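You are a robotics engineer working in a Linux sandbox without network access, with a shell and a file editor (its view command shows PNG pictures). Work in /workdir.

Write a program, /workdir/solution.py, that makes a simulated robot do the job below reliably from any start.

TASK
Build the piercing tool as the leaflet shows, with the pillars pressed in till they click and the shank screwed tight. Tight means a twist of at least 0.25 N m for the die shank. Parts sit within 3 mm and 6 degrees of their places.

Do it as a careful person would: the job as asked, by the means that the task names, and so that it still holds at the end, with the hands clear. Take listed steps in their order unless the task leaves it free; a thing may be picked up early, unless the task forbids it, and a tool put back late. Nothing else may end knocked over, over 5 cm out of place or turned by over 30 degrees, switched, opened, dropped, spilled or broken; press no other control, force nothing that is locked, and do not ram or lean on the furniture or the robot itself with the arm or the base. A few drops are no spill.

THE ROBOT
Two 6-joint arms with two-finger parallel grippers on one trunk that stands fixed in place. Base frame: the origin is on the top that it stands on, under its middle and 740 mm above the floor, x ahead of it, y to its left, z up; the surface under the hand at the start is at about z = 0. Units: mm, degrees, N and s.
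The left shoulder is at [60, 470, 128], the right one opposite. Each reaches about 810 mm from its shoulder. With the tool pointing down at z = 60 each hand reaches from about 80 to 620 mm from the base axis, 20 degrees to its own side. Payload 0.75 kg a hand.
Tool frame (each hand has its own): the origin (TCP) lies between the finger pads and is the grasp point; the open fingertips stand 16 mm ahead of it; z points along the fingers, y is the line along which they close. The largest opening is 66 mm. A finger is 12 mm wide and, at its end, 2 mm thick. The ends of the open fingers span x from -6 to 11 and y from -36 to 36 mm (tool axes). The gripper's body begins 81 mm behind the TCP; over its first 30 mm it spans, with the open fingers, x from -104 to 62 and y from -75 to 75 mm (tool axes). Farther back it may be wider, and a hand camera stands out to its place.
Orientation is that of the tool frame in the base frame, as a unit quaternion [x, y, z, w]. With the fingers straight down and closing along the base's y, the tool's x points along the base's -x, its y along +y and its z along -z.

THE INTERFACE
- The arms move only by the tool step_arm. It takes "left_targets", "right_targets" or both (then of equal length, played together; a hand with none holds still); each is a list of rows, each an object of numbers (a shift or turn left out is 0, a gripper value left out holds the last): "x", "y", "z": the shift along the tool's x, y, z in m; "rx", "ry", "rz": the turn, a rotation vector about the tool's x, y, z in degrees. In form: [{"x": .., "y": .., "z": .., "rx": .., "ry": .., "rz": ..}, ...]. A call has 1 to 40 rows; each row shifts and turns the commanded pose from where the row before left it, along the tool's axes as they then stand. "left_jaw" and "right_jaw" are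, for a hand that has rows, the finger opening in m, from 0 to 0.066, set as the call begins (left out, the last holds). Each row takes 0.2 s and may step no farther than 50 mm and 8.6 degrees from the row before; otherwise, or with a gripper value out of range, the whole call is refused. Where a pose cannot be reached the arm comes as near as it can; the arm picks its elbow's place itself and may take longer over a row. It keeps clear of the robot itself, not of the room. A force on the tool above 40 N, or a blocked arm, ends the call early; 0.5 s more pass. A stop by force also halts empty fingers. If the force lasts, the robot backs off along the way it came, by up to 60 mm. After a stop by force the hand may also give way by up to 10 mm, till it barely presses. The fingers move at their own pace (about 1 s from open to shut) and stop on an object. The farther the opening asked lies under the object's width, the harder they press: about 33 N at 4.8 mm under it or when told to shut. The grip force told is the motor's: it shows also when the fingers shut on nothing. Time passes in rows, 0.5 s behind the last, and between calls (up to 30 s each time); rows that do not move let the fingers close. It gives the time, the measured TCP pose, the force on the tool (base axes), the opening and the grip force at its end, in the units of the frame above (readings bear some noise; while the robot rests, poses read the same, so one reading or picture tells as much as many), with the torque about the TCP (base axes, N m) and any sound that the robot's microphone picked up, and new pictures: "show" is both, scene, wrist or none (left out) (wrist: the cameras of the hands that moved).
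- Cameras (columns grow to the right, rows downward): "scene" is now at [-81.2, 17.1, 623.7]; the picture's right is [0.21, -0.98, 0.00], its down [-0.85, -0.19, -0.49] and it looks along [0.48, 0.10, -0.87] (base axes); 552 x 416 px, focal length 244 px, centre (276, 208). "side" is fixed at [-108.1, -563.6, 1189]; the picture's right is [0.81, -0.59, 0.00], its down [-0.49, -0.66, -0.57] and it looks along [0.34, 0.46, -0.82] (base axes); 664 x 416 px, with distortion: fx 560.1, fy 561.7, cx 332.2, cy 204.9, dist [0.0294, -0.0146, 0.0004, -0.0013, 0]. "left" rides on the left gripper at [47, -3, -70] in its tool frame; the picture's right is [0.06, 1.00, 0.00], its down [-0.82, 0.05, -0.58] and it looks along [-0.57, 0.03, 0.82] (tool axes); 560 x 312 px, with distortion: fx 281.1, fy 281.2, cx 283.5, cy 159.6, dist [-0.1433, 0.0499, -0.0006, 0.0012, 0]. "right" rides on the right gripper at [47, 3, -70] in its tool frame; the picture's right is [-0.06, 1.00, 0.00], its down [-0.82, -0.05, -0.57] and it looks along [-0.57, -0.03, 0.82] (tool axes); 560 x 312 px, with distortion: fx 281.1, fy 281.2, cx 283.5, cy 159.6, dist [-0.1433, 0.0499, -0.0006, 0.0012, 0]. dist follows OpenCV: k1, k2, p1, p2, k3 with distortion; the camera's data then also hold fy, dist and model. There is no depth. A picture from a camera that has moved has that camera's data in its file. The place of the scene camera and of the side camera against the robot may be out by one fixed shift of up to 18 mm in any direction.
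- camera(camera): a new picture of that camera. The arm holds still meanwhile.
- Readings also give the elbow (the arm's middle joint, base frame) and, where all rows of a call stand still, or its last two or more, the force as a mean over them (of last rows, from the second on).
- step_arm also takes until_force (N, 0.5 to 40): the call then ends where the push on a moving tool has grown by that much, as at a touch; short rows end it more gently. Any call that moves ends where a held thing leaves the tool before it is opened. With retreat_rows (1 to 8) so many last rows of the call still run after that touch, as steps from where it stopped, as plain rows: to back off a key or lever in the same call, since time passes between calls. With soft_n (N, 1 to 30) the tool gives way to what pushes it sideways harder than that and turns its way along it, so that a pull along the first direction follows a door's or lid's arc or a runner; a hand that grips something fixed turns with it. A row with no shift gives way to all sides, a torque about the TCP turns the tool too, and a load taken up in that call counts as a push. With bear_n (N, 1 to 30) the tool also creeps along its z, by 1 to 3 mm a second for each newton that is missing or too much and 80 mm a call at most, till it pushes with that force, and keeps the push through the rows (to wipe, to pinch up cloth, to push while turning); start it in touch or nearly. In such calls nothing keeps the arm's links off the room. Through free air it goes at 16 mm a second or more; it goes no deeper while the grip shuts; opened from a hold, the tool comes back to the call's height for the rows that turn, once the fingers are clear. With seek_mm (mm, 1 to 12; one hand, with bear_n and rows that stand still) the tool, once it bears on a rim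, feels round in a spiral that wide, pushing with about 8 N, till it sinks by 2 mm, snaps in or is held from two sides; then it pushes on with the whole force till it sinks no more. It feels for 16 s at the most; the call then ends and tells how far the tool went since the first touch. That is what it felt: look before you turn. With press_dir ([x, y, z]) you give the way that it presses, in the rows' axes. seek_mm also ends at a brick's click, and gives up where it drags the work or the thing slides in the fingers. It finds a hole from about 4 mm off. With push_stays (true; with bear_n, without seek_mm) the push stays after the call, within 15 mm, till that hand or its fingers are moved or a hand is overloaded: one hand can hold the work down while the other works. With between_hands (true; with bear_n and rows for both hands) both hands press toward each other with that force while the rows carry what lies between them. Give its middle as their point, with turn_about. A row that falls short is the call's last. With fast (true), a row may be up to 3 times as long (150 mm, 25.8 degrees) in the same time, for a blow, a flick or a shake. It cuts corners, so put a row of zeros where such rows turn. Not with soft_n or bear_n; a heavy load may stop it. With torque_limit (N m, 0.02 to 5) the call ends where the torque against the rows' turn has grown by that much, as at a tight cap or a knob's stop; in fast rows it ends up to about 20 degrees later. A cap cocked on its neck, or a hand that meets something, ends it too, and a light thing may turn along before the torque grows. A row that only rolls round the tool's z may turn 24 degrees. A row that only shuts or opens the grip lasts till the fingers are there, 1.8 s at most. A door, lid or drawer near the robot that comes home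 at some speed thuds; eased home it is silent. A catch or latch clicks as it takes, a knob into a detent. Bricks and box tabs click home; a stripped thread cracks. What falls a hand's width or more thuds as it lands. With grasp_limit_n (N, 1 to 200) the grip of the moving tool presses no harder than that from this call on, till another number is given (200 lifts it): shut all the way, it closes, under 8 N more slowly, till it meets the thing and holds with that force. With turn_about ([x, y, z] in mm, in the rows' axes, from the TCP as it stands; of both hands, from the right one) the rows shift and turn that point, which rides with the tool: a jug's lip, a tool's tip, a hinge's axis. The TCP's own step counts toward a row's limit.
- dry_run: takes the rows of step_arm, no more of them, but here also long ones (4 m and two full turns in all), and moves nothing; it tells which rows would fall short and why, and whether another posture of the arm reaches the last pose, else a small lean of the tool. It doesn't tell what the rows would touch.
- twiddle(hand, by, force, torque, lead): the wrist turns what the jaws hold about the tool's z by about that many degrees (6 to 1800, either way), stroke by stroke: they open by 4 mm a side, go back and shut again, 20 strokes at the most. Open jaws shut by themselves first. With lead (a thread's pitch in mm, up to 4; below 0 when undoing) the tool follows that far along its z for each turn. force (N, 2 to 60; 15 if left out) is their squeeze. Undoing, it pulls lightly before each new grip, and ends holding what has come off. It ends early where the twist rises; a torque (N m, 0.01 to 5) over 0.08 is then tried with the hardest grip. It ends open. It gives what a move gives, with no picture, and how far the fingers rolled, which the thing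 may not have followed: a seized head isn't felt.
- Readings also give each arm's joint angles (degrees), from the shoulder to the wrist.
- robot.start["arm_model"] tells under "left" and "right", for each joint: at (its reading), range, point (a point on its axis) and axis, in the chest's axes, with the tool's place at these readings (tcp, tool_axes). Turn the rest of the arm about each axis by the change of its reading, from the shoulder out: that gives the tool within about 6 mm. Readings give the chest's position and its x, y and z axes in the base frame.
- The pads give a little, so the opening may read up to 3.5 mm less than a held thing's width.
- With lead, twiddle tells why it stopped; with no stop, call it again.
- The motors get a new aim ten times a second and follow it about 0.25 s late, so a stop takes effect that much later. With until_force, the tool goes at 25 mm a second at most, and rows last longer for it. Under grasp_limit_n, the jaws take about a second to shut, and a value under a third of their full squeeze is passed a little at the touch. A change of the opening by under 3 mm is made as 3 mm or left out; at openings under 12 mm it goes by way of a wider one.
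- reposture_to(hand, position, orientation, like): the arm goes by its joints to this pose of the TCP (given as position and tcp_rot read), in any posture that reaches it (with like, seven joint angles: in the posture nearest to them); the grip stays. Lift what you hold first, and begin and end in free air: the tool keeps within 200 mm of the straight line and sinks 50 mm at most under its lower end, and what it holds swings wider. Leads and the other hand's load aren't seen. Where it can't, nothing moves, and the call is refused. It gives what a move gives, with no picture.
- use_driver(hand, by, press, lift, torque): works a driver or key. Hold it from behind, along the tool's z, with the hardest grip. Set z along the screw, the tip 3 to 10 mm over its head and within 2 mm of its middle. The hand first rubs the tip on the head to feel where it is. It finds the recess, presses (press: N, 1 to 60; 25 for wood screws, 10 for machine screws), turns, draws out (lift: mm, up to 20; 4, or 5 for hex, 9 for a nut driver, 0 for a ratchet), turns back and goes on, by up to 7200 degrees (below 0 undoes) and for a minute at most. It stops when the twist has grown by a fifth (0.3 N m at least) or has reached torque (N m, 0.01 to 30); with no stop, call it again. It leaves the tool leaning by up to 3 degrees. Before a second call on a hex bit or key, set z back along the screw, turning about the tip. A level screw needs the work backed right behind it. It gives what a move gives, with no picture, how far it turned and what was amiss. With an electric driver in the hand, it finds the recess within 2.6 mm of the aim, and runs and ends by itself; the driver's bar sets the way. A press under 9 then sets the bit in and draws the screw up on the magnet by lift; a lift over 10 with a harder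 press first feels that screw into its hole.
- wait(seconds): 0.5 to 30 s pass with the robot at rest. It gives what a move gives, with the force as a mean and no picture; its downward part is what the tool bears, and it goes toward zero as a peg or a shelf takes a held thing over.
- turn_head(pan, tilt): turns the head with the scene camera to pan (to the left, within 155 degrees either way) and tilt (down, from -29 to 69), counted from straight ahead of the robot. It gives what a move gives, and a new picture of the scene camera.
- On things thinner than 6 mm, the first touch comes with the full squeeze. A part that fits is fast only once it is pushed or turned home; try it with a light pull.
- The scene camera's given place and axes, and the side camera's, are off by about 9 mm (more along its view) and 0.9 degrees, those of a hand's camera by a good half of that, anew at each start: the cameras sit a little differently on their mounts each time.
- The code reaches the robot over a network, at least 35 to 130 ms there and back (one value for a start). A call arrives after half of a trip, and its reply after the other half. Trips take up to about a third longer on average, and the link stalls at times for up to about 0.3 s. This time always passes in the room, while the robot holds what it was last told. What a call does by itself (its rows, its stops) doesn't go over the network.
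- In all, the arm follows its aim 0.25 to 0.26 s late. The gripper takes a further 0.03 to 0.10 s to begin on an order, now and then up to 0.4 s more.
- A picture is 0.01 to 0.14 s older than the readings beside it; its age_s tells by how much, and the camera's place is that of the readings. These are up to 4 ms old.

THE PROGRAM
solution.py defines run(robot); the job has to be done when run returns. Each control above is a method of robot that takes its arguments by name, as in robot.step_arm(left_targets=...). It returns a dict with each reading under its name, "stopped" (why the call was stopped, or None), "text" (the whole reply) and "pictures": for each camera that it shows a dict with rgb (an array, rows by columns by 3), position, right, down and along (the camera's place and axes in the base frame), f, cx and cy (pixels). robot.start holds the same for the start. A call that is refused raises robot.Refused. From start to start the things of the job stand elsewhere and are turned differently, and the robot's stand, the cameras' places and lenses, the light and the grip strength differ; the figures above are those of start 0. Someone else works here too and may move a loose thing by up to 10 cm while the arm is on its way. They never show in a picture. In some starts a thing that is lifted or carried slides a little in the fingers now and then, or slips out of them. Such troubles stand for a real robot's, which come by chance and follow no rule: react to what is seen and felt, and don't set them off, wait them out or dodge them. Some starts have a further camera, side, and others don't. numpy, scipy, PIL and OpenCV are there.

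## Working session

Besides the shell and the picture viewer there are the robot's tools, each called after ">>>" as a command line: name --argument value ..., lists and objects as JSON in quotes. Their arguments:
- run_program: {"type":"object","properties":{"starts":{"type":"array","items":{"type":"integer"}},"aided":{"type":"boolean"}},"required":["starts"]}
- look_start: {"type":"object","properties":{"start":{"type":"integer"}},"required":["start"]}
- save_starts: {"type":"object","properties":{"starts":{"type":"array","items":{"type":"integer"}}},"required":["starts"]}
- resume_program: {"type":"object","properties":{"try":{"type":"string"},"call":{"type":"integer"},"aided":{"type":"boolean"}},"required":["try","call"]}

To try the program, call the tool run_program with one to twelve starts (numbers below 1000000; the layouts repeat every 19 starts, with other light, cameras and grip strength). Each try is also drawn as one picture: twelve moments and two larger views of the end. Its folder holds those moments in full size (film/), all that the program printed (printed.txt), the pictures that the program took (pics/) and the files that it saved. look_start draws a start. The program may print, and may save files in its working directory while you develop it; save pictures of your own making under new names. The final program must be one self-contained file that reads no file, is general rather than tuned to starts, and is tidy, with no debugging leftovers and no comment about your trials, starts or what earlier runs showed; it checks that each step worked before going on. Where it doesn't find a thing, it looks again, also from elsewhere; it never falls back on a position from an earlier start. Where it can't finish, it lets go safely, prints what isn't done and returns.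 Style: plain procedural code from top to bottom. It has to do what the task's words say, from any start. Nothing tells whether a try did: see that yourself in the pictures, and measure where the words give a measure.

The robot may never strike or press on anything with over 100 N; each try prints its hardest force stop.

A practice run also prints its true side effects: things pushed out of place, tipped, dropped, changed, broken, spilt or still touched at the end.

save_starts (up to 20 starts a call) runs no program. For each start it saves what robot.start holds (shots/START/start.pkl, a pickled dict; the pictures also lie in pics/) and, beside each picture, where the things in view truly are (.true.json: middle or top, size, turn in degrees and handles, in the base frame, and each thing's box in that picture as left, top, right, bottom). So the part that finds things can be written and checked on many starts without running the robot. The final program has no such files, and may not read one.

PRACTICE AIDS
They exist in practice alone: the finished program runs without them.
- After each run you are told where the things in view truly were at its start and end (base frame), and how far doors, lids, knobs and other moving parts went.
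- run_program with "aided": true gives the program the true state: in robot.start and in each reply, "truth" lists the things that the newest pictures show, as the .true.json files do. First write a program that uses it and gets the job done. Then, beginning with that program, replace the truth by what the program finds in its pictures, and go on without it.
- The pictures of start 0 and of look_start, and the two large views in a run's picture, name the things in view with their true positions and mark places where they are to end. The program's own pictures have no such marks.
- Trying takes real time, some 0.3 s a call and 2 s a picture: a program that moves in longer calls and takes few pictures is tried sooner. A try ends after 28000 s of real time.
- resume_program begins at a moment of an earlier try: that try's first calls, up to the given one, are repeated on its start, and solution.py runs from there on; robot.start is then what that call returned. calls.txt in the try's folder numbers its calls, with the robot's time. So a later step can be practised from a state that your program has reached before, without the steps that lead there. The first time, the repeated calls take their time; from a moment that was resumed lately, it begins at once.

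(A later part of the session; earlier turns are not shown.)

```bash
cd /workdir && cat src/f_job.py src/z_dbg.py src/t1.py
```

```text
# ---------------------------------------------------------------- the job

def step(name, places, guide, seat, mouth, clear=0.0, drop=0.0, most=18, spread=0.0):
    """Heights are those of the part's foot: `mouth` where it meets its guide, `seat` at home.

    `clear` is the height of anything taller that it has to pass. Where the fingers cannot
    follow all the way, they let go `drop` above the seat. It may be pressed with `most` N,
    the fingers `spread` apart.
    """
    return Record(name=name, places=places, guide=guide, seat=seat, mouth=mouth,
                  clear=max(clear, mouth), drop=drop, most=most, spread=spread)


def twins(x, y):
    return [(x, y), (-x, -y)]


STEPS = [step('dowel', twins(32, 12), 'shoe', 10, 24),
         step('block', [(0, 0)], 'shoe', 24, 60, most=26),
         step('button', twins(15, 0), 'block', 24, 40, drop=2, most=26, spread=6.5),
         step('bridge', [(0, 0)], 'shoe', 40, 52, most=26),
         step('pillar', twins(64, 0), 'shoe', 4, 24, drop=3, most=34),
         step('spring', twins(64, 0), 'shoe', 24, 104, spread=23),
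         step('bush', twins(64, 0), 'shoe', 64, 104, spread=21.3),
         step('plate', [(0, 0)], 'shoe', 69, 87, clear=104, most=30),
         step('punch', twins(15, 0), 'plate', 51, 81, drop=2),
         step('shank', [(0, 0)], 'plate', 89, 103, drop=6.5)]
SEATS = {task.name: task.seat for task in STEPS}


def home_for(task, place):
    """The frame at table level under a place of the tool, which rides with the part that guides."""
    guide = named(task.guide)[0]
    flipped = pose_of(guide)[:3, X] @ pose_of(world.shoe)[:3, X] < 0
    return Record(on=guide, place=place, pose=about(Z, 180 * flipped) @ shift(*place, -SEATS.get(guide.name, 0)))


def open_places(task):
    return [place for place in task.places if all(part.place != place for part in named(task.name))]


def way_out(task, part):
    """How far a part has to be lifted to be free."""
    if on_tool(part):
        return max(15, task.clear + 12 - pose_of(part)[Z, 3])
    return 26 if part.on is world.rack else 15


def next_move(task):
    """The first move of the best way to share the loose parts out among the open places."""
    parts = [part for part in named(task.name) if part.place is None]
    parts = [part for part in parts if on_tool(part)] or parts
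    low = task.seat + task.drop
    moves = [[plan_move(part, way_out(task, part), Record(on=home_for(task, place), pose=shift(z=low)),
                        task.clear + 12 - low) for part in parts] for place in open_places(task)]
    shares = [[row[(first + number) % len(parts)] for number, row in enumerate(moves)]
              for first in range(len(parts))]
    share = min(shares, key=lambda share: sum(min(move.total, 100) for move in share))
    move = min(share, key=lambda move: move.total)
    if move.total == np.inf:
        raise Trouble(f'no hand can take the {task.name} to its place')
    return move


def look_at_tool(arm):
    look_in_hand(arm)
    if world.shoe.fit is not None and not any(is_good(part.fit) for part in placed_parts() if on_tool(part)):
        world.shoe.misses = MISSES
        raise Trouble('the die shoe does not show where it was')


def rest_on(part, home, pose, doubt, slant):
    """Notes that a part is on its guide, within `doubt` of the height of this pose."""
    put(part, home.on, home.pose @ pose, [0.4, 0.4, doubt, slant, slant, 0.5])


def release(arm, task, spot):
    """Lets go of a part on its guide, where it may yet sink to its seat."""
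    part, height = arm.held, foot_of(arm.held, spot)[Z]
    fall = max(height - task.seat, 0) if part.name != 'shank' else 0
    let_go(arm, spot.on.on)
    rest_on(part, spot.on, spot.pose @ shift(z=max(height - fall / 2, task.seat)), 1.2 + fall / 3, 2.5)
    leave(arm, part)


def is_seated(task, part, home, slack=1.8):
    foot, slant = foot_of(part, home), lean(inverse(pose_of(home)) @ pose_of(part))
    high = foot[Z] - task.seat + length(part.kind.end) * np.radians(slant)
    return length(foot[:2]) < 2.4 and slant < 4.5 and -2.5 < high < slack


def reconsider(task, part, home, shots):
    """Keeps what the pictures bear out best: the part as believed, at its seat, or higher on its guide."""
    before, options = beliefs(), []
    turn = about(Z, 180 * round(heading(inverse(pose_of(home)) @ pose_of(part)) / 180))
    span = task.mouth - task.seat
    for guess in (None, (0, 0.6, 0.8), (span / 4, span / 4, 2), (3 * span / 4, span / 4, 2)):
        believe(*before)
        if guess is not None:
            rest_on(part, home, turn @ shift(z=task.seat + guess[0]), *guess[1:])
            matches(part, shots[::-1])
        fits = matches(part, shots)
        options.append((agreement(fits), any(map(is_good, fits)), beliefs()))
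        log('  guess', guess, options[-1][:2], foot_of(part, home), lean(pose_of(part)))
    _, seen, best = max(options, key=lambda option: option[0])
    believe(*best)
    take_in(world.reply)
    if not seen:
        lose(part)


def check_on_guide(arm, task, part, home):
    """Finds out how far a part has gone down its guide, and returns its height."""
    shots, seen = inspect(arm, part)
    if seen < 2 or len(shots) > 2 or not is_seated(task, part, home):
        reconsider(task, part, home, shots)
    part.misses = 0
    log('seat', part.name, foot_of(part, home), true_on_shoe(part))
    return foot_of(part, home)[Z]


def make_sure(arm, task, part, home):
    """Checks that a part sits, and presses it home if it does not or if it has yet to click."""
    clicked = part.name != 'pillar' or 'snap' in world.sounds and 'pop' not in world.sounds
    lowest, idle = np.inf, 0
    while True:
        height = check_on_guide(arm, task, part, home)
        idle += height > lowest - 0.5
        lowest = min(lowest, height)
        if clicked and is_seated(task, part, home, 1.1 if part.kind.round and not idle else 1.8):
            return
        if idle == 2 or height > task.mouth + (2 if part.name == 'plate' else -3):
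            raise Trouble(f'the {part.name} does not sit')
        arm = press(part, pose_of(home)[Z, 3] + task.seat, task.most, task.spread)
        log('pressed', world.sounds)
        clicked = clicked or 'snap' in world.sounds


def insert(arm, task, spot):
    if task.name == 'plate':
        set_on(arm, spot, task.mouth, task.seat)
    else:
        thread(arm, spot, task.mouth)
        log('threaded')
        if task.name == 'punch':
            pass_through(arm, spot, spot.on.on, named('bridge')[0])
        else:
            lower(arm, spot, task.seat + task.drop)
    release(arm, task, spot)


def fit(arm, task, spot):
    """Puts the held part in its place. Should it leave the fingers over its guide, it is sought there."""
    part, home = arm.held, spot.on
    travel(arm, holding_at(part, spot, z=task.clear + 14))
    look_at_tool(arm)
    world.sounds.clear()
    try:
        insert(arm, task, spot)
    except Trouble:
        if part.pose is not None:
            raise
        rest_on(part, home, spot.pose @ shift(z=task.seat + task.drop), 3, 2.5)
        free_hand(arm, task)
    if part.name == 'shank':
        check_on_guide(arm, task, part, home)
    else:
        make_sure(arm, task, part, home)
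        part.place = home.place


def screw_down(task, part):
    home = home_for(task, task.places[0])
    snapshot('screw')
    try:
        arm = screw(part, home.on, task.seat - SEATS[task.guide])
    finally:
        if part.pose is None:
            rest_on(part, home, shift(z=task.seat + 3), 3, 1)
    check_on_guide(arm, task, part, home)
    if not is_seated(task, part, home):
        raise Trouble('the shank does not sit')
    part.place = home.place


def advance(task):
    """Takes one part to an open place, or else to where the other hand can go on with it."""
    move = next_move(task)
    arm, part, rise = move.arm, move.part, way_out(task, move.part)
    log('====', task.name, arm.name, '%.0f' % (180 - lean(move.grip)), '%.1f' % move.cost, 'relay' if move.spot.on is None else '', 't', world.reply['time'])
    pick(arm, part, move.grip)
    lift(arm, rise)
    if move.spot.on is None:
        set_down(arm, Record(on=None, pose=move.spot.pose @ about(Z, move.turn)))
    else:
        fit(arm, task, Record(on=move.spot.on, pose=about(Z, move.turn), swing=move.swing))


def take_stock():
    """Looks closely at loose parts that have failed to show, and searches for those that are gone."""
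    for part in world.parts:
        if is_known(part) and part.misses >= MISSES and part.place is None:
            log('DOUBT', part.name)
            if not inspect(nearer_arm(pose_of(part)[:3, 3]), part)[1]:
                forget(part)
    search()


def succeeds(action, *arguments):
    try:
        action(*arguments)
    except world.failures as trouble:
        log('FAILED', action.__name__, trouble)
        return False
    return True


def free_hand(arm, task):
    """Stands what the hand holds on the table; what is on its guide, it leaves there."""
    part = arm.held
    if part is not None:
        foot = (inverse(pose_of(world.shoe)) @ pose_of(part))[:3, 3]
        over_tool = (abs(foot[:2]) < world.shoe.kind.solids[0].half).all()
        if not (over_tool and foot[Z] < task.mouth - 4):
            succeeds(lift, arm, max(10, over_tool * (task.clear + 12 - foot[Z])))
            for _ in range(2):
                if arm.held is not None:
                    succeeds(put_aside, arm)
        if arm.held is not None:
            let_go(arm, world.shoe if over_tool else None)
            loosen(part, [1, 1, 4, 3, 3, 1])
            part.misses = MISSES
    if hand_pose(arm)[Z, 3] < 150:
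        relax(arm, min(66, arm.opening + 8), 4)
        succeeds(back_off, arm, 40)


def fill_place(task):
    """Goes on with a step of the leaflet till one more part sits, and clears up after each mishap."""
    world.mishaps, places = 0, open_places(task)
    while open_places(task) == places:
        try:
            snapshot(task.name)
            take_stock()
            shank = named('shank')[0]
            fallen = [part for part in named(task.name) if part.kind.lying]
            if fallen:
                stand_up(fallen[0])
            elif on_tool(shank) and pose_of(shank)[Z, 3] < task.mouth - 3:
                screw_down(task, shank)
            else:
                advance(task)
        except world.failures as trouble:
            log('TROUBLE', trouble)
            for arm in world.arms:
                free_hand(arm, task)
            world.mishaps += 1
            if world.mishaps > 6:
                raise


def get_ready():
    for arm in world.arms:
        arm.camera = find_fingers(arm, world.robot.start['pictures'][arm.name])
        take_aim(arm)
    for arm in world.arms:
        park(arm)


def run(robot):
    set_up(robot)
    try:
        get_ready()
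        for task in STEPS:
            while open_places(task):
                fill_place(task)
    except world.failures as trouble:
        left = [task.name for task in STEPS if open_places(task)]
        print(f'Stopped because {trouble}. Not fitted: {", ".join(left)}.')
    for arm in world.arms:
        try:
            park(arm)
        except world.failures as trouble:
            print(f'Not parked: {trouble}.')


# ================================================================ development only
import pickle, time
np.set_printoptions(suppress=True, precision=2, linewidth=200)
NAMES = {'die shoe':'shoe','die block':'block','stripper bridge':'bridge','punch plate':'plate','dowel pin':'dowel','die button':'button','die spring':'spring','pillar bush':'bush','piercing punch':'punch','die shank':'shank','guide pillar':'pillar'}
def truth_poses(truth):
    out = [(NAMES[t['name']], shift(*t['centre'][:2], t['foot_top_z'][0]) @ about(Z, t['yaw'])) for t in truth]
    d = [t for t in truth if t['name'] == 'dowel pin']
    T = shift(*np.mean([t['centre'][:2] for t in d], 0), 0) @ about(Z, d[0]['yaw'] + 90)
    return out + [('rack', T), ('pillar', T @ shift(48, -23, 6))]
def from_truth(truth, noise=0.0, doubt=2.0):
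    rng = np.random.default_rng(1)
    for name, T in truth_poses(truth):
        part = [p for p in world.parts if p.name == name and (p.pose is None or p.on is not None)][0]
        T = T @ twist(noise * rng.standard_normal(6) * [1, 1, 0, 0, 0, 1])
        if name in ('dowel', 'pillar'): put(part, None, T, [doubt, doubt, 0.2, 1, 1, 0.1])
        else: put(part, None, T, [doubt, doubt, 0.05, 0.03, 0.03, 0.1 if part.kind.round else doubt])
def overlay(arm, view, zoom=2):
    im = cv2.resize((255 * (np.clip(view.image[:, :, ::-1] - 12, 0, 255) / 255.) ** 0.7).astype(np.uint8), None, fx=zoom, fy=zoom, interpolation=cv2.INTER_CUBIC)
    m = cv2.resize(view.free, None, fx=zoom, fy=zoom, interpolation=cv2.INTER_NEAREST)
    cv2.drawContours(im, cv2.findContours(m, cv2.RETR_LIST, cv2.CHAIN_APPROX_NONE)[0], -1, (120, 60, 0), 1)
    into = inverse(hand_pose(arm) @ arm.camera)
    P = [(p, into @ pose_of(p)) for p in placed_parts()]
    for p, T in P:
        e = visible_edges(view, p.kind, T, [(o.kind, U) for o, U in P if o is not p])
        if not len(e): continue
        u = project(view, carry(T, e[:, :3]))
        for q in u: cv2.circle(im, tuple((((q + .5) * zoom - .5) * 8).round().astype(int)), 8, (0, 0, 255) if is_good(p.fit) else (255, 0, 255), -1, cv2.LINE_AA, 3)
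        if p.fit is not None: cv2.putText(im, '%.2f' % p.fit.share, tuple((u.max(0) * zoom).astype(int)), 0, 0.4, (255, 255, 0))
    return im
def fits():
    return ' '.join('%s:%.2f/%.1f/%.1f' % (p.name, p.fit.share, p.fit.spread, p.fit.surprise) for p in placed_parts() if p.fit is not None)

DBG = Record(log=[], n=0, truth=None)
def log(*a):
    with open('log.txt', 'a') as f: print(' '.join(' '.join(map(str, a)).split()).replace('[ ', '[').replace(' ]', ']'), file=f)
def see_truth(r):
    if r.get('truth'): DBG.truth = r['truth']
    for t in r.get('truth') or []:
        if t['name'] == 'die shoe':
            T = shift(*t['centre'][:2]) @ about(Z, t['yaw'])
            if getattr(DBG, 'shoe', None) is not None and length(T[:2, 3] - DBG.shoe[:2, 3]) > 1.5: log('SHOE MOVED', T[:2, 3] - DBG.shoe[:2, 3])
            DBG.shoe = T
class Spy:
    def __init__(self, robot): self.robot = robot; self.start = robot.start; self.Refused = robot.Refused; see_truth(robot.start); pickle.dump(robot.start, open('start.pkl', 'wb'))
    def __getattr__(self, name):
        def call(**kw):
            r = getattr(self.robot, name)(**kw); DBG.n += 1
            if r['time'] > 2900: log('TIME CAP'); raise RuntimeError('time cap')
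            see_truth(r)
            extra = {k: v for k, v in r.items() if not any(k.startswith(p) for p in ('left_', 'right_', 'chest', 'head pan', 'left joints', 'right joints')) and k not in ('time', 'text', 'pictures', 'truth', 'stops so far') and not k.startswith('stopped in') and v}
            if extra: log('   !', DBG.n, name, extra)
            DBG.log.append(dict(n=DBG.n, call=name, kw=kw, r={k: v for k, v in r.items() if k != 'pictures'}))
            return r
        return call
class _P(pickle.Pickler):
    def persistent_id(self, o): return 'R' if o is Record else None
class _U(pickle.Unpickler):
    def persistent_load(self, o): return Record
def snapshot(tag=''):
    log('SNAP', DBG.n, tag); DBG.tag = tag
    if world.room is not None and getattr(DBG, 'room', None) is not world.room: DBG.room = world.room; np.savez_compressed('room.npz', room=world.room.astype(np.float16))
    with open('snap%d.pkl' % DBG.n, 'wb') as f: _P(f).dump(({k: v for k, v in world.__dict__.items() if k not in ('robot', 'reply', 'room', 'failures')}, DBG.n, DBG.truth, getattr(DBG, 'shoe', None), tag))
def load_snap(d, n):
    w, DBG.n, DBG.truth, DBG.shoe, DBG.tag = _U(open('/workdir/runs/%s/snap%s.pkl' % (d, n), 'rb')).load()
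    world.mishaps = 0; world.__dict__.update(w)
    if DBG.n > 10: world.room = np.load('/workdir/runs/%s/room.npz' % d)['room'].astype(np.float32)
    for p in world.parts: p.kind = (FALLEN if getattr(p.kind, 'lying', False) else KINDS)[p.name]
    for a in world.arms: a.width = getattr(a, 'width', 0)
def restore(robot):
    if robot.start['time'] == 0: return False
    for line in open('/workdir/dev/resume.txt'):
        d, n = line.split()
        t = [float(l.split()[1]) for l in open('/workdir/runs/%s/calls.txt' % d) if l.split()[0] == n][0]
        if abs(t - robot.start['time']) < 0.11: break
    else: raise RuntimeError('no snapshot')
    load_snap(d, n); world.robot = robot; world.failures = (Trouble, robot.Refused); take_in(robot.start)
    return True
def on_shoe(part): return inverse(pose_of(world.shoe)) @ pose_of(part)
def true_on_shoe(part):
    """true foot place on the shoe (x, y, z), tilt, yaw of the nearest thing of that name"""
    c = carry(pose_of(part), [(0, 0, part.kind.height / 2)])[0]
    T = [t for t in DBG.truth or [] if NAMES.get(t['name']) == part.name]
    if not T or getattr(DBG, 'shoe', None) is None or not is_known(world.shoe): return '?'
    t = min(T, key=lambda t: length(np.array(t['centre']) - c))
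    if length(np.array(t['centre']) - c) > 25: return '?'
    S = inverse(DBG.shoe); e = carry(inverse(pose_of(world.shoe)), [c])[0]
    return 'err %s z %.0f tilt %.0f/%.1f' % ((e - carry(S, [t['centre']])[0]).round(1), t['foot_top_z'][0], t['tilt'], lean(pose_of(part))) + ('' if part.kind.round else ' yaw %.1f/%.1f' % ((t['yaw'] - heading(DBG.shoe) + 90) % 180 - 90, (heading(on_shoe(part)) + 90) % 180 - 90))
_drive = drive
def drive(arm, path, jaw=None, rest=1, push=None, shake=0.0, **options):
    a0 = arm.angles; done = _drive(arm, path, jaw, rest, push, shake, **options)
    T = hand_pose(arm); R = about(Z, arm.angles[0])[:3, :3]; miss = (T[:3, 3] - hand_pose(arm, path[-1])[:3, 3]) @ R
    DBG.log[-1].update(arm=arm.name, q0=a0, goal=path[-1], path=np.array(path), q=arm.angles, aim=arm.aim, push=push, load=arm.load, held=arm.held and arm.held.name)
    more = ''
    if arm.held and is_known(world.shoe) and length(on_shoe(arm.held)[:2, 3]) < 72: more = 'foot %s %s' % (on_shoe(arm.held)[:3, 3].round(1), true_on_shoe(arm.held))
    log('  ', DBG.n, arm.name[0], 'n%d' % len(path), '' if more else T[:3, 3].round(0), 'miss', miss.round(1), 'F', (arm.force @ R).round(0), 'Mz %.2f' % arm.torque[Z] if getattr(DBG, 'tag', '') == 'screw' else '', 'w', arm.opening, '' if push is None else 'push %.1f' % push, more)
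    return done
_study = study
def study(arm, view):
    b = hand_pose(arm); _study(arm, view)
    log('  ', DBG.n, 'LOOK', arm.name[0], between(b, hand_pose(arm)).round(1), true_on_shoe(arm.held) if arm.held else '', fits())
    im = overlay(arm, view, 1.5); cv2.putText(im, '%d %s' % (DBG.n, getattr(DBG, 'tag', '')), (5, 455), 0, 0.7, (0, 255, 255), 2)
    cv2.imwrite('o%04d.jpg' % DBG.n, im)
def truth_of(name):
    return [(t['centre'], t['foot_top_z'], t['tilt'], t['yaw']) for t in DBG.truth or [] if NAMES.get(t['name']) == name]
def dump(): pickle.dump(DBG.log, open('log.pkl', 'wb'))
_run, _set_up, _get_ready, _find, _forget = run, set_up, get_ready, find, forget
_candidates = candidates
def candidates(part, shots, near=None):
    c = _candidates(part, shots, near)
    if part.last_seen is not None: log('CAND', part.name, len(shots), len(c), [('L' if o.shape.lying else 'U', o.place[:2].tolist(), round(float(o.score), 2)) for o in c[:5]], truth_of(part.name))
    return c
def find(part, shots, near=None):
    _find(part, shots, near); log('FIND', part.name, len(shots), None if part.pose is None else (part.kind.lying, part.pose[:2, 3].round(0), heading(part.pose).round()))
def forget(part):
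    log('FORGET', part.name, pose_of(part)[:3, 3].round(0), truth_of(part.name)); _forget(part)
def set_up(robot):
    if not restore(robot): _set_up(robot)
def get_ready():
    if world.robot.start['time'] == 0: _get_ready()
def run(robot):
    try: _run(Spy(robot)); log('END', world.reply['time'])
    finally: dump()
```

```bash
cd /workdir && cat src/d_find.py src/t5.py; cat dev/ed.py dev/build.sh dev/s7.py dev/s20.py; cat dev/s26.py dev/s27.py dev/replay.py
```

```text
# ---------------------------------------------------------------- finding the parts

LEAFLET_SLOPE, MAPPED = 0.35, 500
STANDS = [(340, 130), (210, 170), (130, 240), (90, 330), (210, 340), (350, 300), (170, 470), (370, 470)]


def hues(view):
    light = np.log(view.image)
    return light[..., [0, 2]] - light[..., [1]]


def table_hue(shots):
    """The commonest hue in these pictures."""
    found = np.vstack([hues(shot.view)[shot.view.free > 0][::20] for shot in shots])
    hue = np.median(found, 0)
    for spread in (0.15, 0.08, 0.04):
        hue = found[length(found - hue) < spread].mean(0)
    return hue


def recall(shot):
    """Puts the arm's model back to the moment of a picture. Returns the camera's pose."""
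    shot.arm.angles = shot.angles
    forget_local_error(shot.arm)
    return hand_pose(shot.arm) @ shot.arm.camera


def outlines(view, camera, margin):
    """The pixels that the known parts cover, with a margin in pixels."""
    mask = np.zeros_like(view.free)
    for part in placed_parts():
        points = carry(inverse(camera) @ pose_of(part), surface_of(part.kind))
        if points[:, Z].min() > 20:
            cv2.fillConvexPoly(mask, cv2.convexHull(project(view, points).round().astype(np.int32)), 1)
    return cv2.dilate(mask, np.ones((2 * margin + 1,) * 2, np.uint8))


def from_above(view, camera, image, z):
    """A one-channel image laid out on the table's cells as if all of it lay at that height."""
    points = carry(inverse(camera) @ shift(z=z), TABLE)
    pixels = project(view, points)
    return sample(image, pixels) * (in_sight(view, pixels) & (length(points[..., :2]) < 1.5 * points[..., Z]))


def stencil(half, yaw):
    """Weighs a turned rectangle, or a disc, against the band around it."""
    reach = np.arange(-int(length(half) / CELL) - 6, int(length(half) / CELL) + 7) * CELL
    points = np.stack(np.meshgrid(reach, reach), -1) @ about(Z, yaw)[:2, :2]
    outside = length(points) - half[0] if len(half) == 1 else (abs(points) - half).max(-1)
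    inner, band = outside <= 0, (outside > 6) & (outside < 15)
    return (inner / inner.sum() - band / band.sum()).astype(np.float32)


def sightings(shot, shape, near):
    """Places where a patch of the part's hue has about its outline."""
    camera, view = recall(shot), shot.view
    like = np.clip(1.3 - 1.3 * length(hues(view) - shot.arm.table_hue - shape.hue) / length(shape.hue), 0, 1)
    like = like.astype(np.float32) * (1 - outlines(view, camera, 2))
    patch = from_above(view, camera, like, shape.middle[Z])
    yaws = [0] if shape.round else range(0, 180, 9)
    scores = np.array([cv2.filter2D(patch, -1, stencil(shape.patch, yaw)) for yaw in yaws])
    best = scores.max(0)
    if near is not None:
        best[length(TABLE - near) > 150] = 0
    peaks = np.argwhere((best > 0.2) & (best == cv2.dilate(best, np.ones((11, 11), np.uint8))))
    return [Record(strength=best[i, j], shot=shot, shape=shape, place=TABLE[i, j],
                   yaw=yaws[scores[:, i, j].argmax()], score=0.0) for i, j in peaks]


def beliefs():
    return (world.doubt.copy(), [(arm.errors.copy(), arm.last_look) for arm in world.arms],
            [(part.kind, part.pose) for part in world.parts])


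def believe(doubt, arms, parts):
    world.doubt = doubt.copy()
    for arm, (errors, last_look) in zip(world.arms, arms):
        arm.errors, arm.last_look = errors.copy(), last_look
    for part, (shape, pose) in zip(world.parts, parts):
        part.kind, part.pose = shape, pose


def matches(part, shots):
    """Matches the part in each picture. Returns the fits of those that show it."""
    fits = []
    for shot in shots:
        recall(shot)
        match(shot.arm, shot.view, [part])
        fits += [part.fit] * (part.fit is not None)
    return fits


def agreement(fits):
    return sum(fit.share * fit.count for fit in fits) / (sum(fit.count for fit in fits) + 15)


def try_place(part, sighting, stance, shots):
    """Supposes that the part is where one picture shows a patch. Returns how well all bear it out.

    `stance` turns the part on that patch; if it also raises it, the part rests on something else.
    """
    part.kind, first, propped = sighting.shape, sighting.shot, stance[Z, 3] > 0
    pose = shift(*sighting.place) @ about(Z, sighting.yaw) @ stance @ shift(x=-part.kind.middle[X])
    eye = (inverse(pose) @ recall(first))[:3, 3]
    lay(part, pose, 4)
    part.pose = pose
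    loosen(part, [100, 100, 8 * propped, 6 * propped * (not part.kind.lying), 6 * propped, 0])
    slope = slope_of(part) - adjoint(inverse(pose) @ hand_pose(first.arm)) @ slope_of(first.arm)
    slope = np.linalg.svd(eye[None])[2][1:] @ slope[:3]
    learn(slope, slope @ world.doubt @ slope.T, np.zeros(2), (9 if propped else 4) ** 2 * np.eye(2))
    fits = matches(part, [first])
    if not (is_good(part.fit) and part.fit.share > 0.5):
        return 0.0 if part.fit is None else min(part.fit.share, 0.5) / 2
    fits += matches(part, [shot for shot in shots if shot is not first])
    score = agreement(fits)
    if part.last_seen is not None:
        room = clearance(pose_of(part)[None], surface_of(part.kind), 0, obstacles(part))[0]
        score -= 0.15 * (from_clutter(pose_of(part)[:3, 3]) < CELL) + 0.3 * (room < -4) + 0.03 * propped
    return score if sum(map(is_good, fits)) > 1 else min(score, 0.5)


def postures(part):
    """A part rests upright at first; one that has gone missing may lie on its side."""
    fallen = part.name in FALLEN and part.last_seen is not None
    return [KINDS[part.name]] + ([FALLEN[part.name]] if fallen else [])


def stances(part, sighting, propped):
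    """How a part may be turned on a patch, flat or `propped`; of the upright ones only the rack's ends differ."""
    shape = sighting.shape
    if shape.lying:
        turns = range(0, 360, 180 if shape.patch[X] > 2 * shape.patch[Y] else 45)
    elif part.last_seen is not None:
        turns = [180 * (about(Z, sighting.yaw)[:3, X] @ part.last_seen[:3, X] < 0)]
    else:
        turns = [0, 180] if part is world.rack else [0]
    if not propped:
        return about(Z, turns)
    axes = () if shape.round else (Y,) if shape.lying else (X, Y)
    slants = [shift(z=18)] + [shift(z=12) @ about(axis, side * 16) for axis in axes for side in BOTH]
    return [about(Z, turn) @ slant for turn in turns for slant in slants]


def weigh(part, sighting, shots, propped):
    """Notes how well the pictures bear out a sighting at best, and what would follow from it."""
    before = beliefs()
    for stance in stances(part, sighting, propped):
        score = try_place(part, sighting, stance, shots)
        if score > sighting.score:
            sighting.score, sighting.beliefs = score, beliefs()
        believe(*before)
    take_in(world.reply)


def could_be_at(part, place):
    """A part that has gone missing is sought where the table is known to be free."""
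    if part.last_seen is None:
        return True
    mapped = abs(place[Y]) < MAPPED - 20 or length(place - part.last_seen[:3, 3]) < 130
    return mapped and from_clutter(place) > 0


def candidates(part, shots, near=None):
    """The sightings that may be the part, the likeliest first."""
    seen = [one for shape in postures(part) for shot in shots for one in sightings(shot, shape, near)
            if could_be_at(part, one.place)]
    tried = []
    for one in sorted(seen, key=lambda one: -one.strength):
        again = sum(other.shape is one.shape and length(one.place - other.place) < 15 for other in tried)
        elsewhere = any(other.score > 0.65 and length(one.place - other.place) > 25 for other in tried)
        if len(tried) < 120 and again < 3 and not elsewhere:
            tried.append(one)
            weigh(part, one, shots, False)
    if part.last_seen is not None and all(one.score < 0.6 for one in tried):
        for one in sorted(tried, key=lambda one: length(one.place - part.last_seen[:3, 3]) / 400 - one.score)[:6]:
            weigh(part, one, shots, True)
    return sorted(tried, key=lambda one: -one.score)


def find(part, shots, near=None):
    """Gives the part the place that the pictures bear out best, if any is good enough."""
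    for best in candidates(part, shots, near)[:1]:
        if best.score > 0.55:
            believe(*best.beliefs)


def map_clutter(shots):
    """Maps how far each point between the shoulders is from whatever else stands on the table.

    Space is empty where a camera sees the bare table through it. What is tall and wide is
    a leaflet, which leans back; the rest is taken to be no higher than a hand is wide.
    """
    seen = np.zeros(TABLE.shape[:2], bool)
    empty = np.zeros((LEVELS,) + seen.shape, bool)
    heights = LEVEL * np.arange(LEVELS)[:, None, None]
    for shot in shots:
        camera, view = recall(shot), shot.view
        bare = (length(hues(view) - shot.arm.table_hue) < 0.085).astype(np.uint8)
        bare = cv2.morphologyEx(bare, cv2.MORPH_OPEN, np.ones((7, 7), np.uint8))
        seen |= from_above(view, camera, 1 - outlines(view, camera, 10), 0) > 0
        for level in range(LEVELS):
            empty[level] |= from_above(view, camera, bare, level * LEVEL) > 0
    ground = ndimage.binary_opening(seen & ~empty[0] & (abs(TABLE[..., Y]) < MAPPED), iterations=2)
    solid = np.logical_and.accumulate(ground & ~empty)
    leaflets = ndimage.binary_opening(solid[-1] & (TABLE[..., X] > 300), np.ones((15, 8)))
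    leaflets = ndimage.binary_closing(np.logical_or.accumulate(leaflets, 1), np.ones((35, 1)))
    solid[1:] |= solid[:-1].copy()
    solid = solid & (heights <= 90) & ~leaflets | (CELL * np.cumsum(leaflets, 1) > LEAFLET_SLOPE * heights)
    solid[0, 0, 0] = True
    world.room = ndimage.distance_transform_edt(~solid, sampling=(LEVEL, CELL, CELL)).astype(np.float32)
    take_in(world.reply)


def visit(arm, pose):
    """Takes a picture from a pose. Returns None if the hand cannot get there."""
    make_room(arm)
    if pose is None or not can_stand(arm, pose):
        return None
    try:
        travel(arm, pose, 66)
    except Trouble:
        return None
    return Record(arm=arm, view=look(arm), angles=arm.angles)


def nearer_arm(point):
    return min(world.arms, key=lambda arm: length(point[:2] - arm.shoulder[:2, 3]))


def locate(part, shots):
    """Finds a part in closer pictures of whatever looks like it in these."""
    looked = []
    for one in candidates(part, shots):
        if part.pose is None and len(looked) < 4 and all(length(one.place - other) > 25 for other in looked):
            looked.append(one.place)
            arm, closer = nearer_arm(one.place), [one.shot]
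            for turn in (35, -35, 0, 70, -70):
                if len(closer) < 4:
                    shot = visit(arm, view_pose(arm, one.place + [0, 0, 15 + one.shape.middle[Z]], turn))
                    closer += [shot] if shot else []
            find(part, closer, one.place)


def survey(height, turn, near=None):
    """Pictures of the whole table, or those three that show most of what is round a point."""
    stands = [(arm, over(arm, x, y * arm.side, height, -12, turn)) for arm in world.arms for x, y in STANDS]
    if near is not None:
        ranks = np.argsort([length(carry(pose, [(-50, 0, 0)])[0, :2] - near[:2]) for _, pose in stands])
        stands = [stands[number] for number in sorted(ranks[:3])]
    return [shot for shot in (visit(*stand) for stand in stands) if shot]


def missing_parts():
    return [part for part in world.parts if part.pose is None]


def search():
    """Finds every part whose place is not known: round its last place, then all over the table."""
    for part in missing_parts():
        if part.last_seen is not None:
            locate(part, survey(200, 0, part.last_seen[:3, 3]))
    for height, turn in ((220, 0), (190, 20), (160, -20)):
        if missing_parts():
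            shots = survey(height, turn)
            if world.room is None:
                for arm in world.arms:
                    arm.table_hue = table_hue([shot for shot in shots if shot.arm is arm])
                for part in missing_parts():
                    find(part, shots)
                map_clutter(shots)
            for part in missing_parts():
                locate(part, shots)
                if part.pose is not None and part.last_seen is None:
                    map_clutter(shots)
    if missing_parts():
        raise Trouble(f'the {missing_parts()[0].name} is nowhere to be seen')

def drop_test(name):
    task = [t for t in STEPS if t.name == name][0]
    part = min(named(name), key=lambda p: min(w[0] for w in ways_to_take(p, pose_of(p), way_out(task, p)).values()))
    taking = ways_to_take(part, pose_of(part), way_out(task, part))
    arm, tilt = min(taking, key=lambda w: taking[w][0] + w[1] / 10)
    log('==== drop', name)
    pick(arm, part, grip_pose(part.kind.tips, tilt, taking[arm, tilt][1])); lift(arm, way_out(task, part))
    rng = np.random.default_rng(int(abs(world.shoe.pose[0, 3]) * 10) + len(name))
    places = free_places(part)
    for _ in range(200):
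        slant = 25 if name in ('dowel', 'pillar', 'punch') else 62
        goal = places[rng.integers(min(4, len(places)))] @ shift(z=45) @ about(Z, rng.uniform(0, 360)) @ about(Y, slant) @ about(Z, rng.uniform(0, 360)) @ inverse(part.pose)
        if can_stand(arm, goal) and abs(angles_for(arm, goal)[3]) < 70: break
    travel(arm, goal); relax(arm, 66, 6); forget(part); back_off(arm, 60)
    for attempt in range(4):
        try:
            snapshot(name); take_stock()
            fallen = [p for p in named(name) if p.kind.lying]
            if not fallen: break
            stand_up(fallen[0])
        except world.failures as trouble:
            log('TROUBLE', trouble)
            for a in world.arms: free_hand(a, task)
            if 'nowhere' in str(trouble): break
    log('RESULT', name, [None if p.pose is None else pose_of(p)[:3, 3].round() for p in named(name)], truth_of(name))
    for p in missing_parts(): put(p, None, shift(900, 900), np.ones(6))
def _run(robot):
    set_up(robot); get_ready(); search()
    for name in ('dowel', 'button', 'pillar', 'spring', 'bush', 'punch', 'shank'):
        try: drop_test(name)
        except world.failures as trouble:
            log('TROUBLE outer', trouble)
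            for a in world.arms: free_hand(a, STEPS[0])
def sub(f, a, b, n=1):
    s = open('/workdir/src/' + f).read(); assert s.count(a) >= 1, (f, a); open('/workdir/src/' + f, 'w').write(s.replace(a, b) if n == 0 else s.replace(a, b, n))
def cut(f, a, b, new):
    """replace from the start of a up to (not including) b; b None = end"""
    s = open('/workdir/src/' + f).read(); i = s.index(a); j = len(s) if b is None else s.index(b, i + 1)
    open('/workdir/src/' + f, 'w').write(s[:i] + new + s[j:])
#!/bin/bash
# usage: build.sh files...   (names in src without .py)
cd /workdir/src; for f in "$@"; do cat $f.py; done > /workdir/solution.py; python -m py_compile /workdir/solution.py
"""offline re-search from a snapshot: shots(run, snap, calls)"""
import sys, json, glob, pickle, time
exec(''.join(open('/workdir/src/%s.py' % f).read() for f in 'a_base b_see c_move d_plan d_find e_hands f_job z_dbg'.split()))
exec(open('/workdir/dev/pic.py').read())
def picture(f):
    j = json.load(open(f[:-4] + '.json')); j['rgb'] = cv2.imread(f)[:, :, ::-1].copy(); return j
def shots_of(run, snap, last):
    load_snap(run, snap); L = pickle.load(open('/workdir/runs/%s/log.pkl' % run, 'rb')); out = []
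    for e in L:
        if snap < e['n'] <= last and e['kw'].get('show'):
            take_in(e['r']); f = pic_path(run, e['n']); arm = world.arms['right' in f.split('/')[-1]]
            view = hand_view(arm, picture(f)); _study(arm, view); out.append(Record(arm=arm, view=view, angles=arm.angles, n=e['n'])); DBG.truth = e['r'].get('truth')
    return out
def show(part, shots, name):
    ims = []
    for s in shots:
        recall(s); match(s.arm, s.view, [part]); ims.append(overlay(s.arm, s.view, 1.25))
    while len(ims) % 2: ims.append(0 * ims[0])
    cv2.imwrite('/workdir/v/%s.png' % name, np.vstack([np.hstack(ims[i:i + 2]) for i in range(0, len(ims), 2)]))
exec(open('/workdir/dev/s7.py').read())
import os; os.chdir('/tmp')
def at(run, n):
    load_snap(run, n); L = pickle.load(open('/workdir/runs/%s/log.pkl' % run, 'rb'))
    world.failures=(Trouble,); take_in([e for e in L if e['n'] == n][0]['r']); return L
T = {t.name: t for t in STEPS}
at('025_start108', 720); t=time.time(); m = next_move(T['shank']); print(m.arm.name, 180-lean(m.grip), m.cost, m.spot.on is None, time.time()-t)
sh=m.part
for gap in (45,14): print(between(pose_of(sh)@m.grip, backed(m.arm, pose_of(sh) @ m.grip, sh.kind.height - sh.kind.tips + gap, 2)))
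for mis in (0,1,2):
    at('025_start117', 514); world.mishaps=mis; t=time.time()
    try:
        m = next_move(T['plate']); print(m.arm.name, 180-lean(m.grip), m.cost, m.total, m.spot.on is None, time.time()-t)
    except Trouble as e: print(e)
print(pose_of(named('plate')[0]))
exec(open('/workdir/dev/s7.py').read())
H=[h for f in sorted(glob.glob('/workdir/dev/held/026*.pkl')) for h in pickle.load(open(f,'rb'))]
world.random=np.random.default_rng(0)
def prep(h):
    arm=Record(camera=h['camera'],opening=h['opening']); view=hand_view(arm,picture(h['f']))
    part=Record(kind=(FALLEN if h['lying'] else KINDS)[h['name']],pose=h['held'],name=h['name'])
    others=[((FALLEN if l else KINDS)[n],p) for (n,l),p in h['others']]
    return view,part,others
if __name__=='__main__':
  R=[]
  for h in H:
    view,part,others=prep(h); sh=part.kind
    if h['lying']: continue
    room=sh.height-(inverse(part.pose)@shift(*GRIP_POINT))[2,3]+4
    f0=fit_part(view,sh,h['pose'],h['doubt'],others)
    if f0 is None: continue
    row=[(0,f0.share,support(view,sh,h['pose']@twist(f0.step),others),f0.count,f0.surprise)]
    for s in np.arange(0,room,7):
        p=h['pose']@shift(z=-s); f=fit_part(view,sh,p,h['doubt']+slip_spread(part,7,3),others)
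        if f is not None: row.append((s-f.step[2],f.share,support(view,sh,p@twist(f.step),others),f.count,f.surprise))
    R.append((h['run'],h['n'],h['name'],h['slide'],np.array(row)))
  pickle.dump(R,open('/workdir/dev/s26.pkl','wb'))
import pickle, numpy as np
np.set_printoptions(suppress=True,precision=2,linewidth=200)
R=pickle.load(open('/workdir/dev/s26.pkl','rb')); print(len(R))
for run,n,name,slide,row in R:
    far=[r for r in row[1:] if r[0]>6]
    if not far: continue
    b=max(far,key=lambda r:r[1]+r[2]); near=max([r for r in row if r[0]<=6],key=lambda r:r[1]+r[2])
    g=b[1]+b[2]-near[1]-near[2]
    if g>-0.05 or (slide or 0)>5: print(run[-3:],n,name,None if slide is None else round(slide,1),'near',near,'far',b,round(g,2))
"""replays logged runs segment by segment and dumps every look at a held part"""
import sys, json, glob, pickle, time, os, re
SRC = sys.argv[1]
exec(''.join(open('/workdir/%s/%s.py' % (SRC, f)).read() for f in 'a_base b_see c_move d_plan d_find e_hands f_job z_dbg'.split()))
exec(open('/workdir/dev/pic.py').read())
drive, study = _drive, _study
def log(*a): pass
def snapshot(*a): pass
class Off(Exception): pass
class Refused(Exception): pass
class Fake:
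    Refused = Refused
    def __init__(s, run, L, n, P): s.run, s.L, s.n, s.P = run, L, n, P
    def __getattr__(s, name):
        def call(**kw):
            s.n += 1; e = s.L.get(s.n)
            if e is None or e['call'] != name or e['kw'].get('show') != kw.get('show') or set(e['kw']) != set(kw): raise Off(s.n)
            r = dict(e['r'])
            if r.get('truth'): DBG.truth = r['truth']
            if kw.get('show'):
                f = s.P[s.n]; j = json.load(open(f[:-4] + '.json')); j['rgb'] = cv2.imread(f)[:, :, ::-1].copy()
                r['pictures'] = {'right' if 'right' in f.split('/')[-1] else 'left': j}; s.f = f
            return r
        return call
OUT = []
_slipped = slipped_fit
def slipped_fit(view, part, pose, doubt, others):
    arm = part.on; c = carry(pose_of(part), [(0, 0, part.kind.height / 2)])[0]
    T = [t for t in world.reply.get('truth') or [] if NAMES.get(t['name']) == part.name and length((np.array(t['centre']) - c)[:2]) < 25]
    kinds = {id(k): (n, k.lying) for D in (KINDS, FALLEN) for n, k in D.items()}
    OUT.append(dict(run=world.robot.run, n=world.robot.n, f=world.robot.f, name=part.name, lying=part.kind.lying, camera=arm.camera, opening=arm.opening, held=part.pose, pose=pose, doubt=doubt,
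                    others=[(kinds[id(k)], p) for k, p in others], slide=(c[2] - T[0]['centre'][2]) if T else None, tilt=(T[0]['tilt'], lean(pose_of(part))) if T else None, z=pose_of(part)[2, 3]))
    return _slipped(view, part, pose, doubt, others)
def locate(*a): raise Off('search')
def inspect(*a): raise Off('done')
os.makedirs('/workdir/dev/held', exist_ok=True); os.chdir('/tmp')
for run in sys.argv[2:]:
    L = {e['n']: e for e in pickle.load(open('/workdir/runs/%s/log.pkl' % run, 'rb'))}
    O = sorted(int(re.search(r'o(\d+)', p.split('/')[-1]).group(1)) for p in glob.glob('/workdir/runs/%s/o*.jpg' % run))
    P = dict(zip(O, sorted((p for p in glob.glob('/workdir/runs/%s/pics/*.png' % run) if int(p.split('/')[-1].split('_')[0]) > 0), key=lambda p: int(p.split('/')[-1].split('_')[0]))))
    OUT.clear(); ends = []
    for n in sorted(int(re.search(r'snap(\d+)', p).group(1)) for p in glob.glob('/workdir/runs/%s/snap*.pkl' % run)):
        if n < 20: continue
        load_snap(run, n)
        if DBG.tag == 'screw': continue
        world.robot = Fake(run, L, n, P); world.failures = (Trouble, Refused); sounds = list(world.sounds); take_in(L[n]['r']); world.sounds = sounds
        try: take_stock(); advance([t for t in STEPS if t.name == DBG.tag][0])
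        except (Off, Trouble) as e: ends.append('%d:%s' % (n, str(e)[:8]))
    pickle.dump(OUT, open('/workdir/dev/held/%s.pkl' % run, 'wb')); print(run, len(OUT), ' '.join(ends), flush=True)
```

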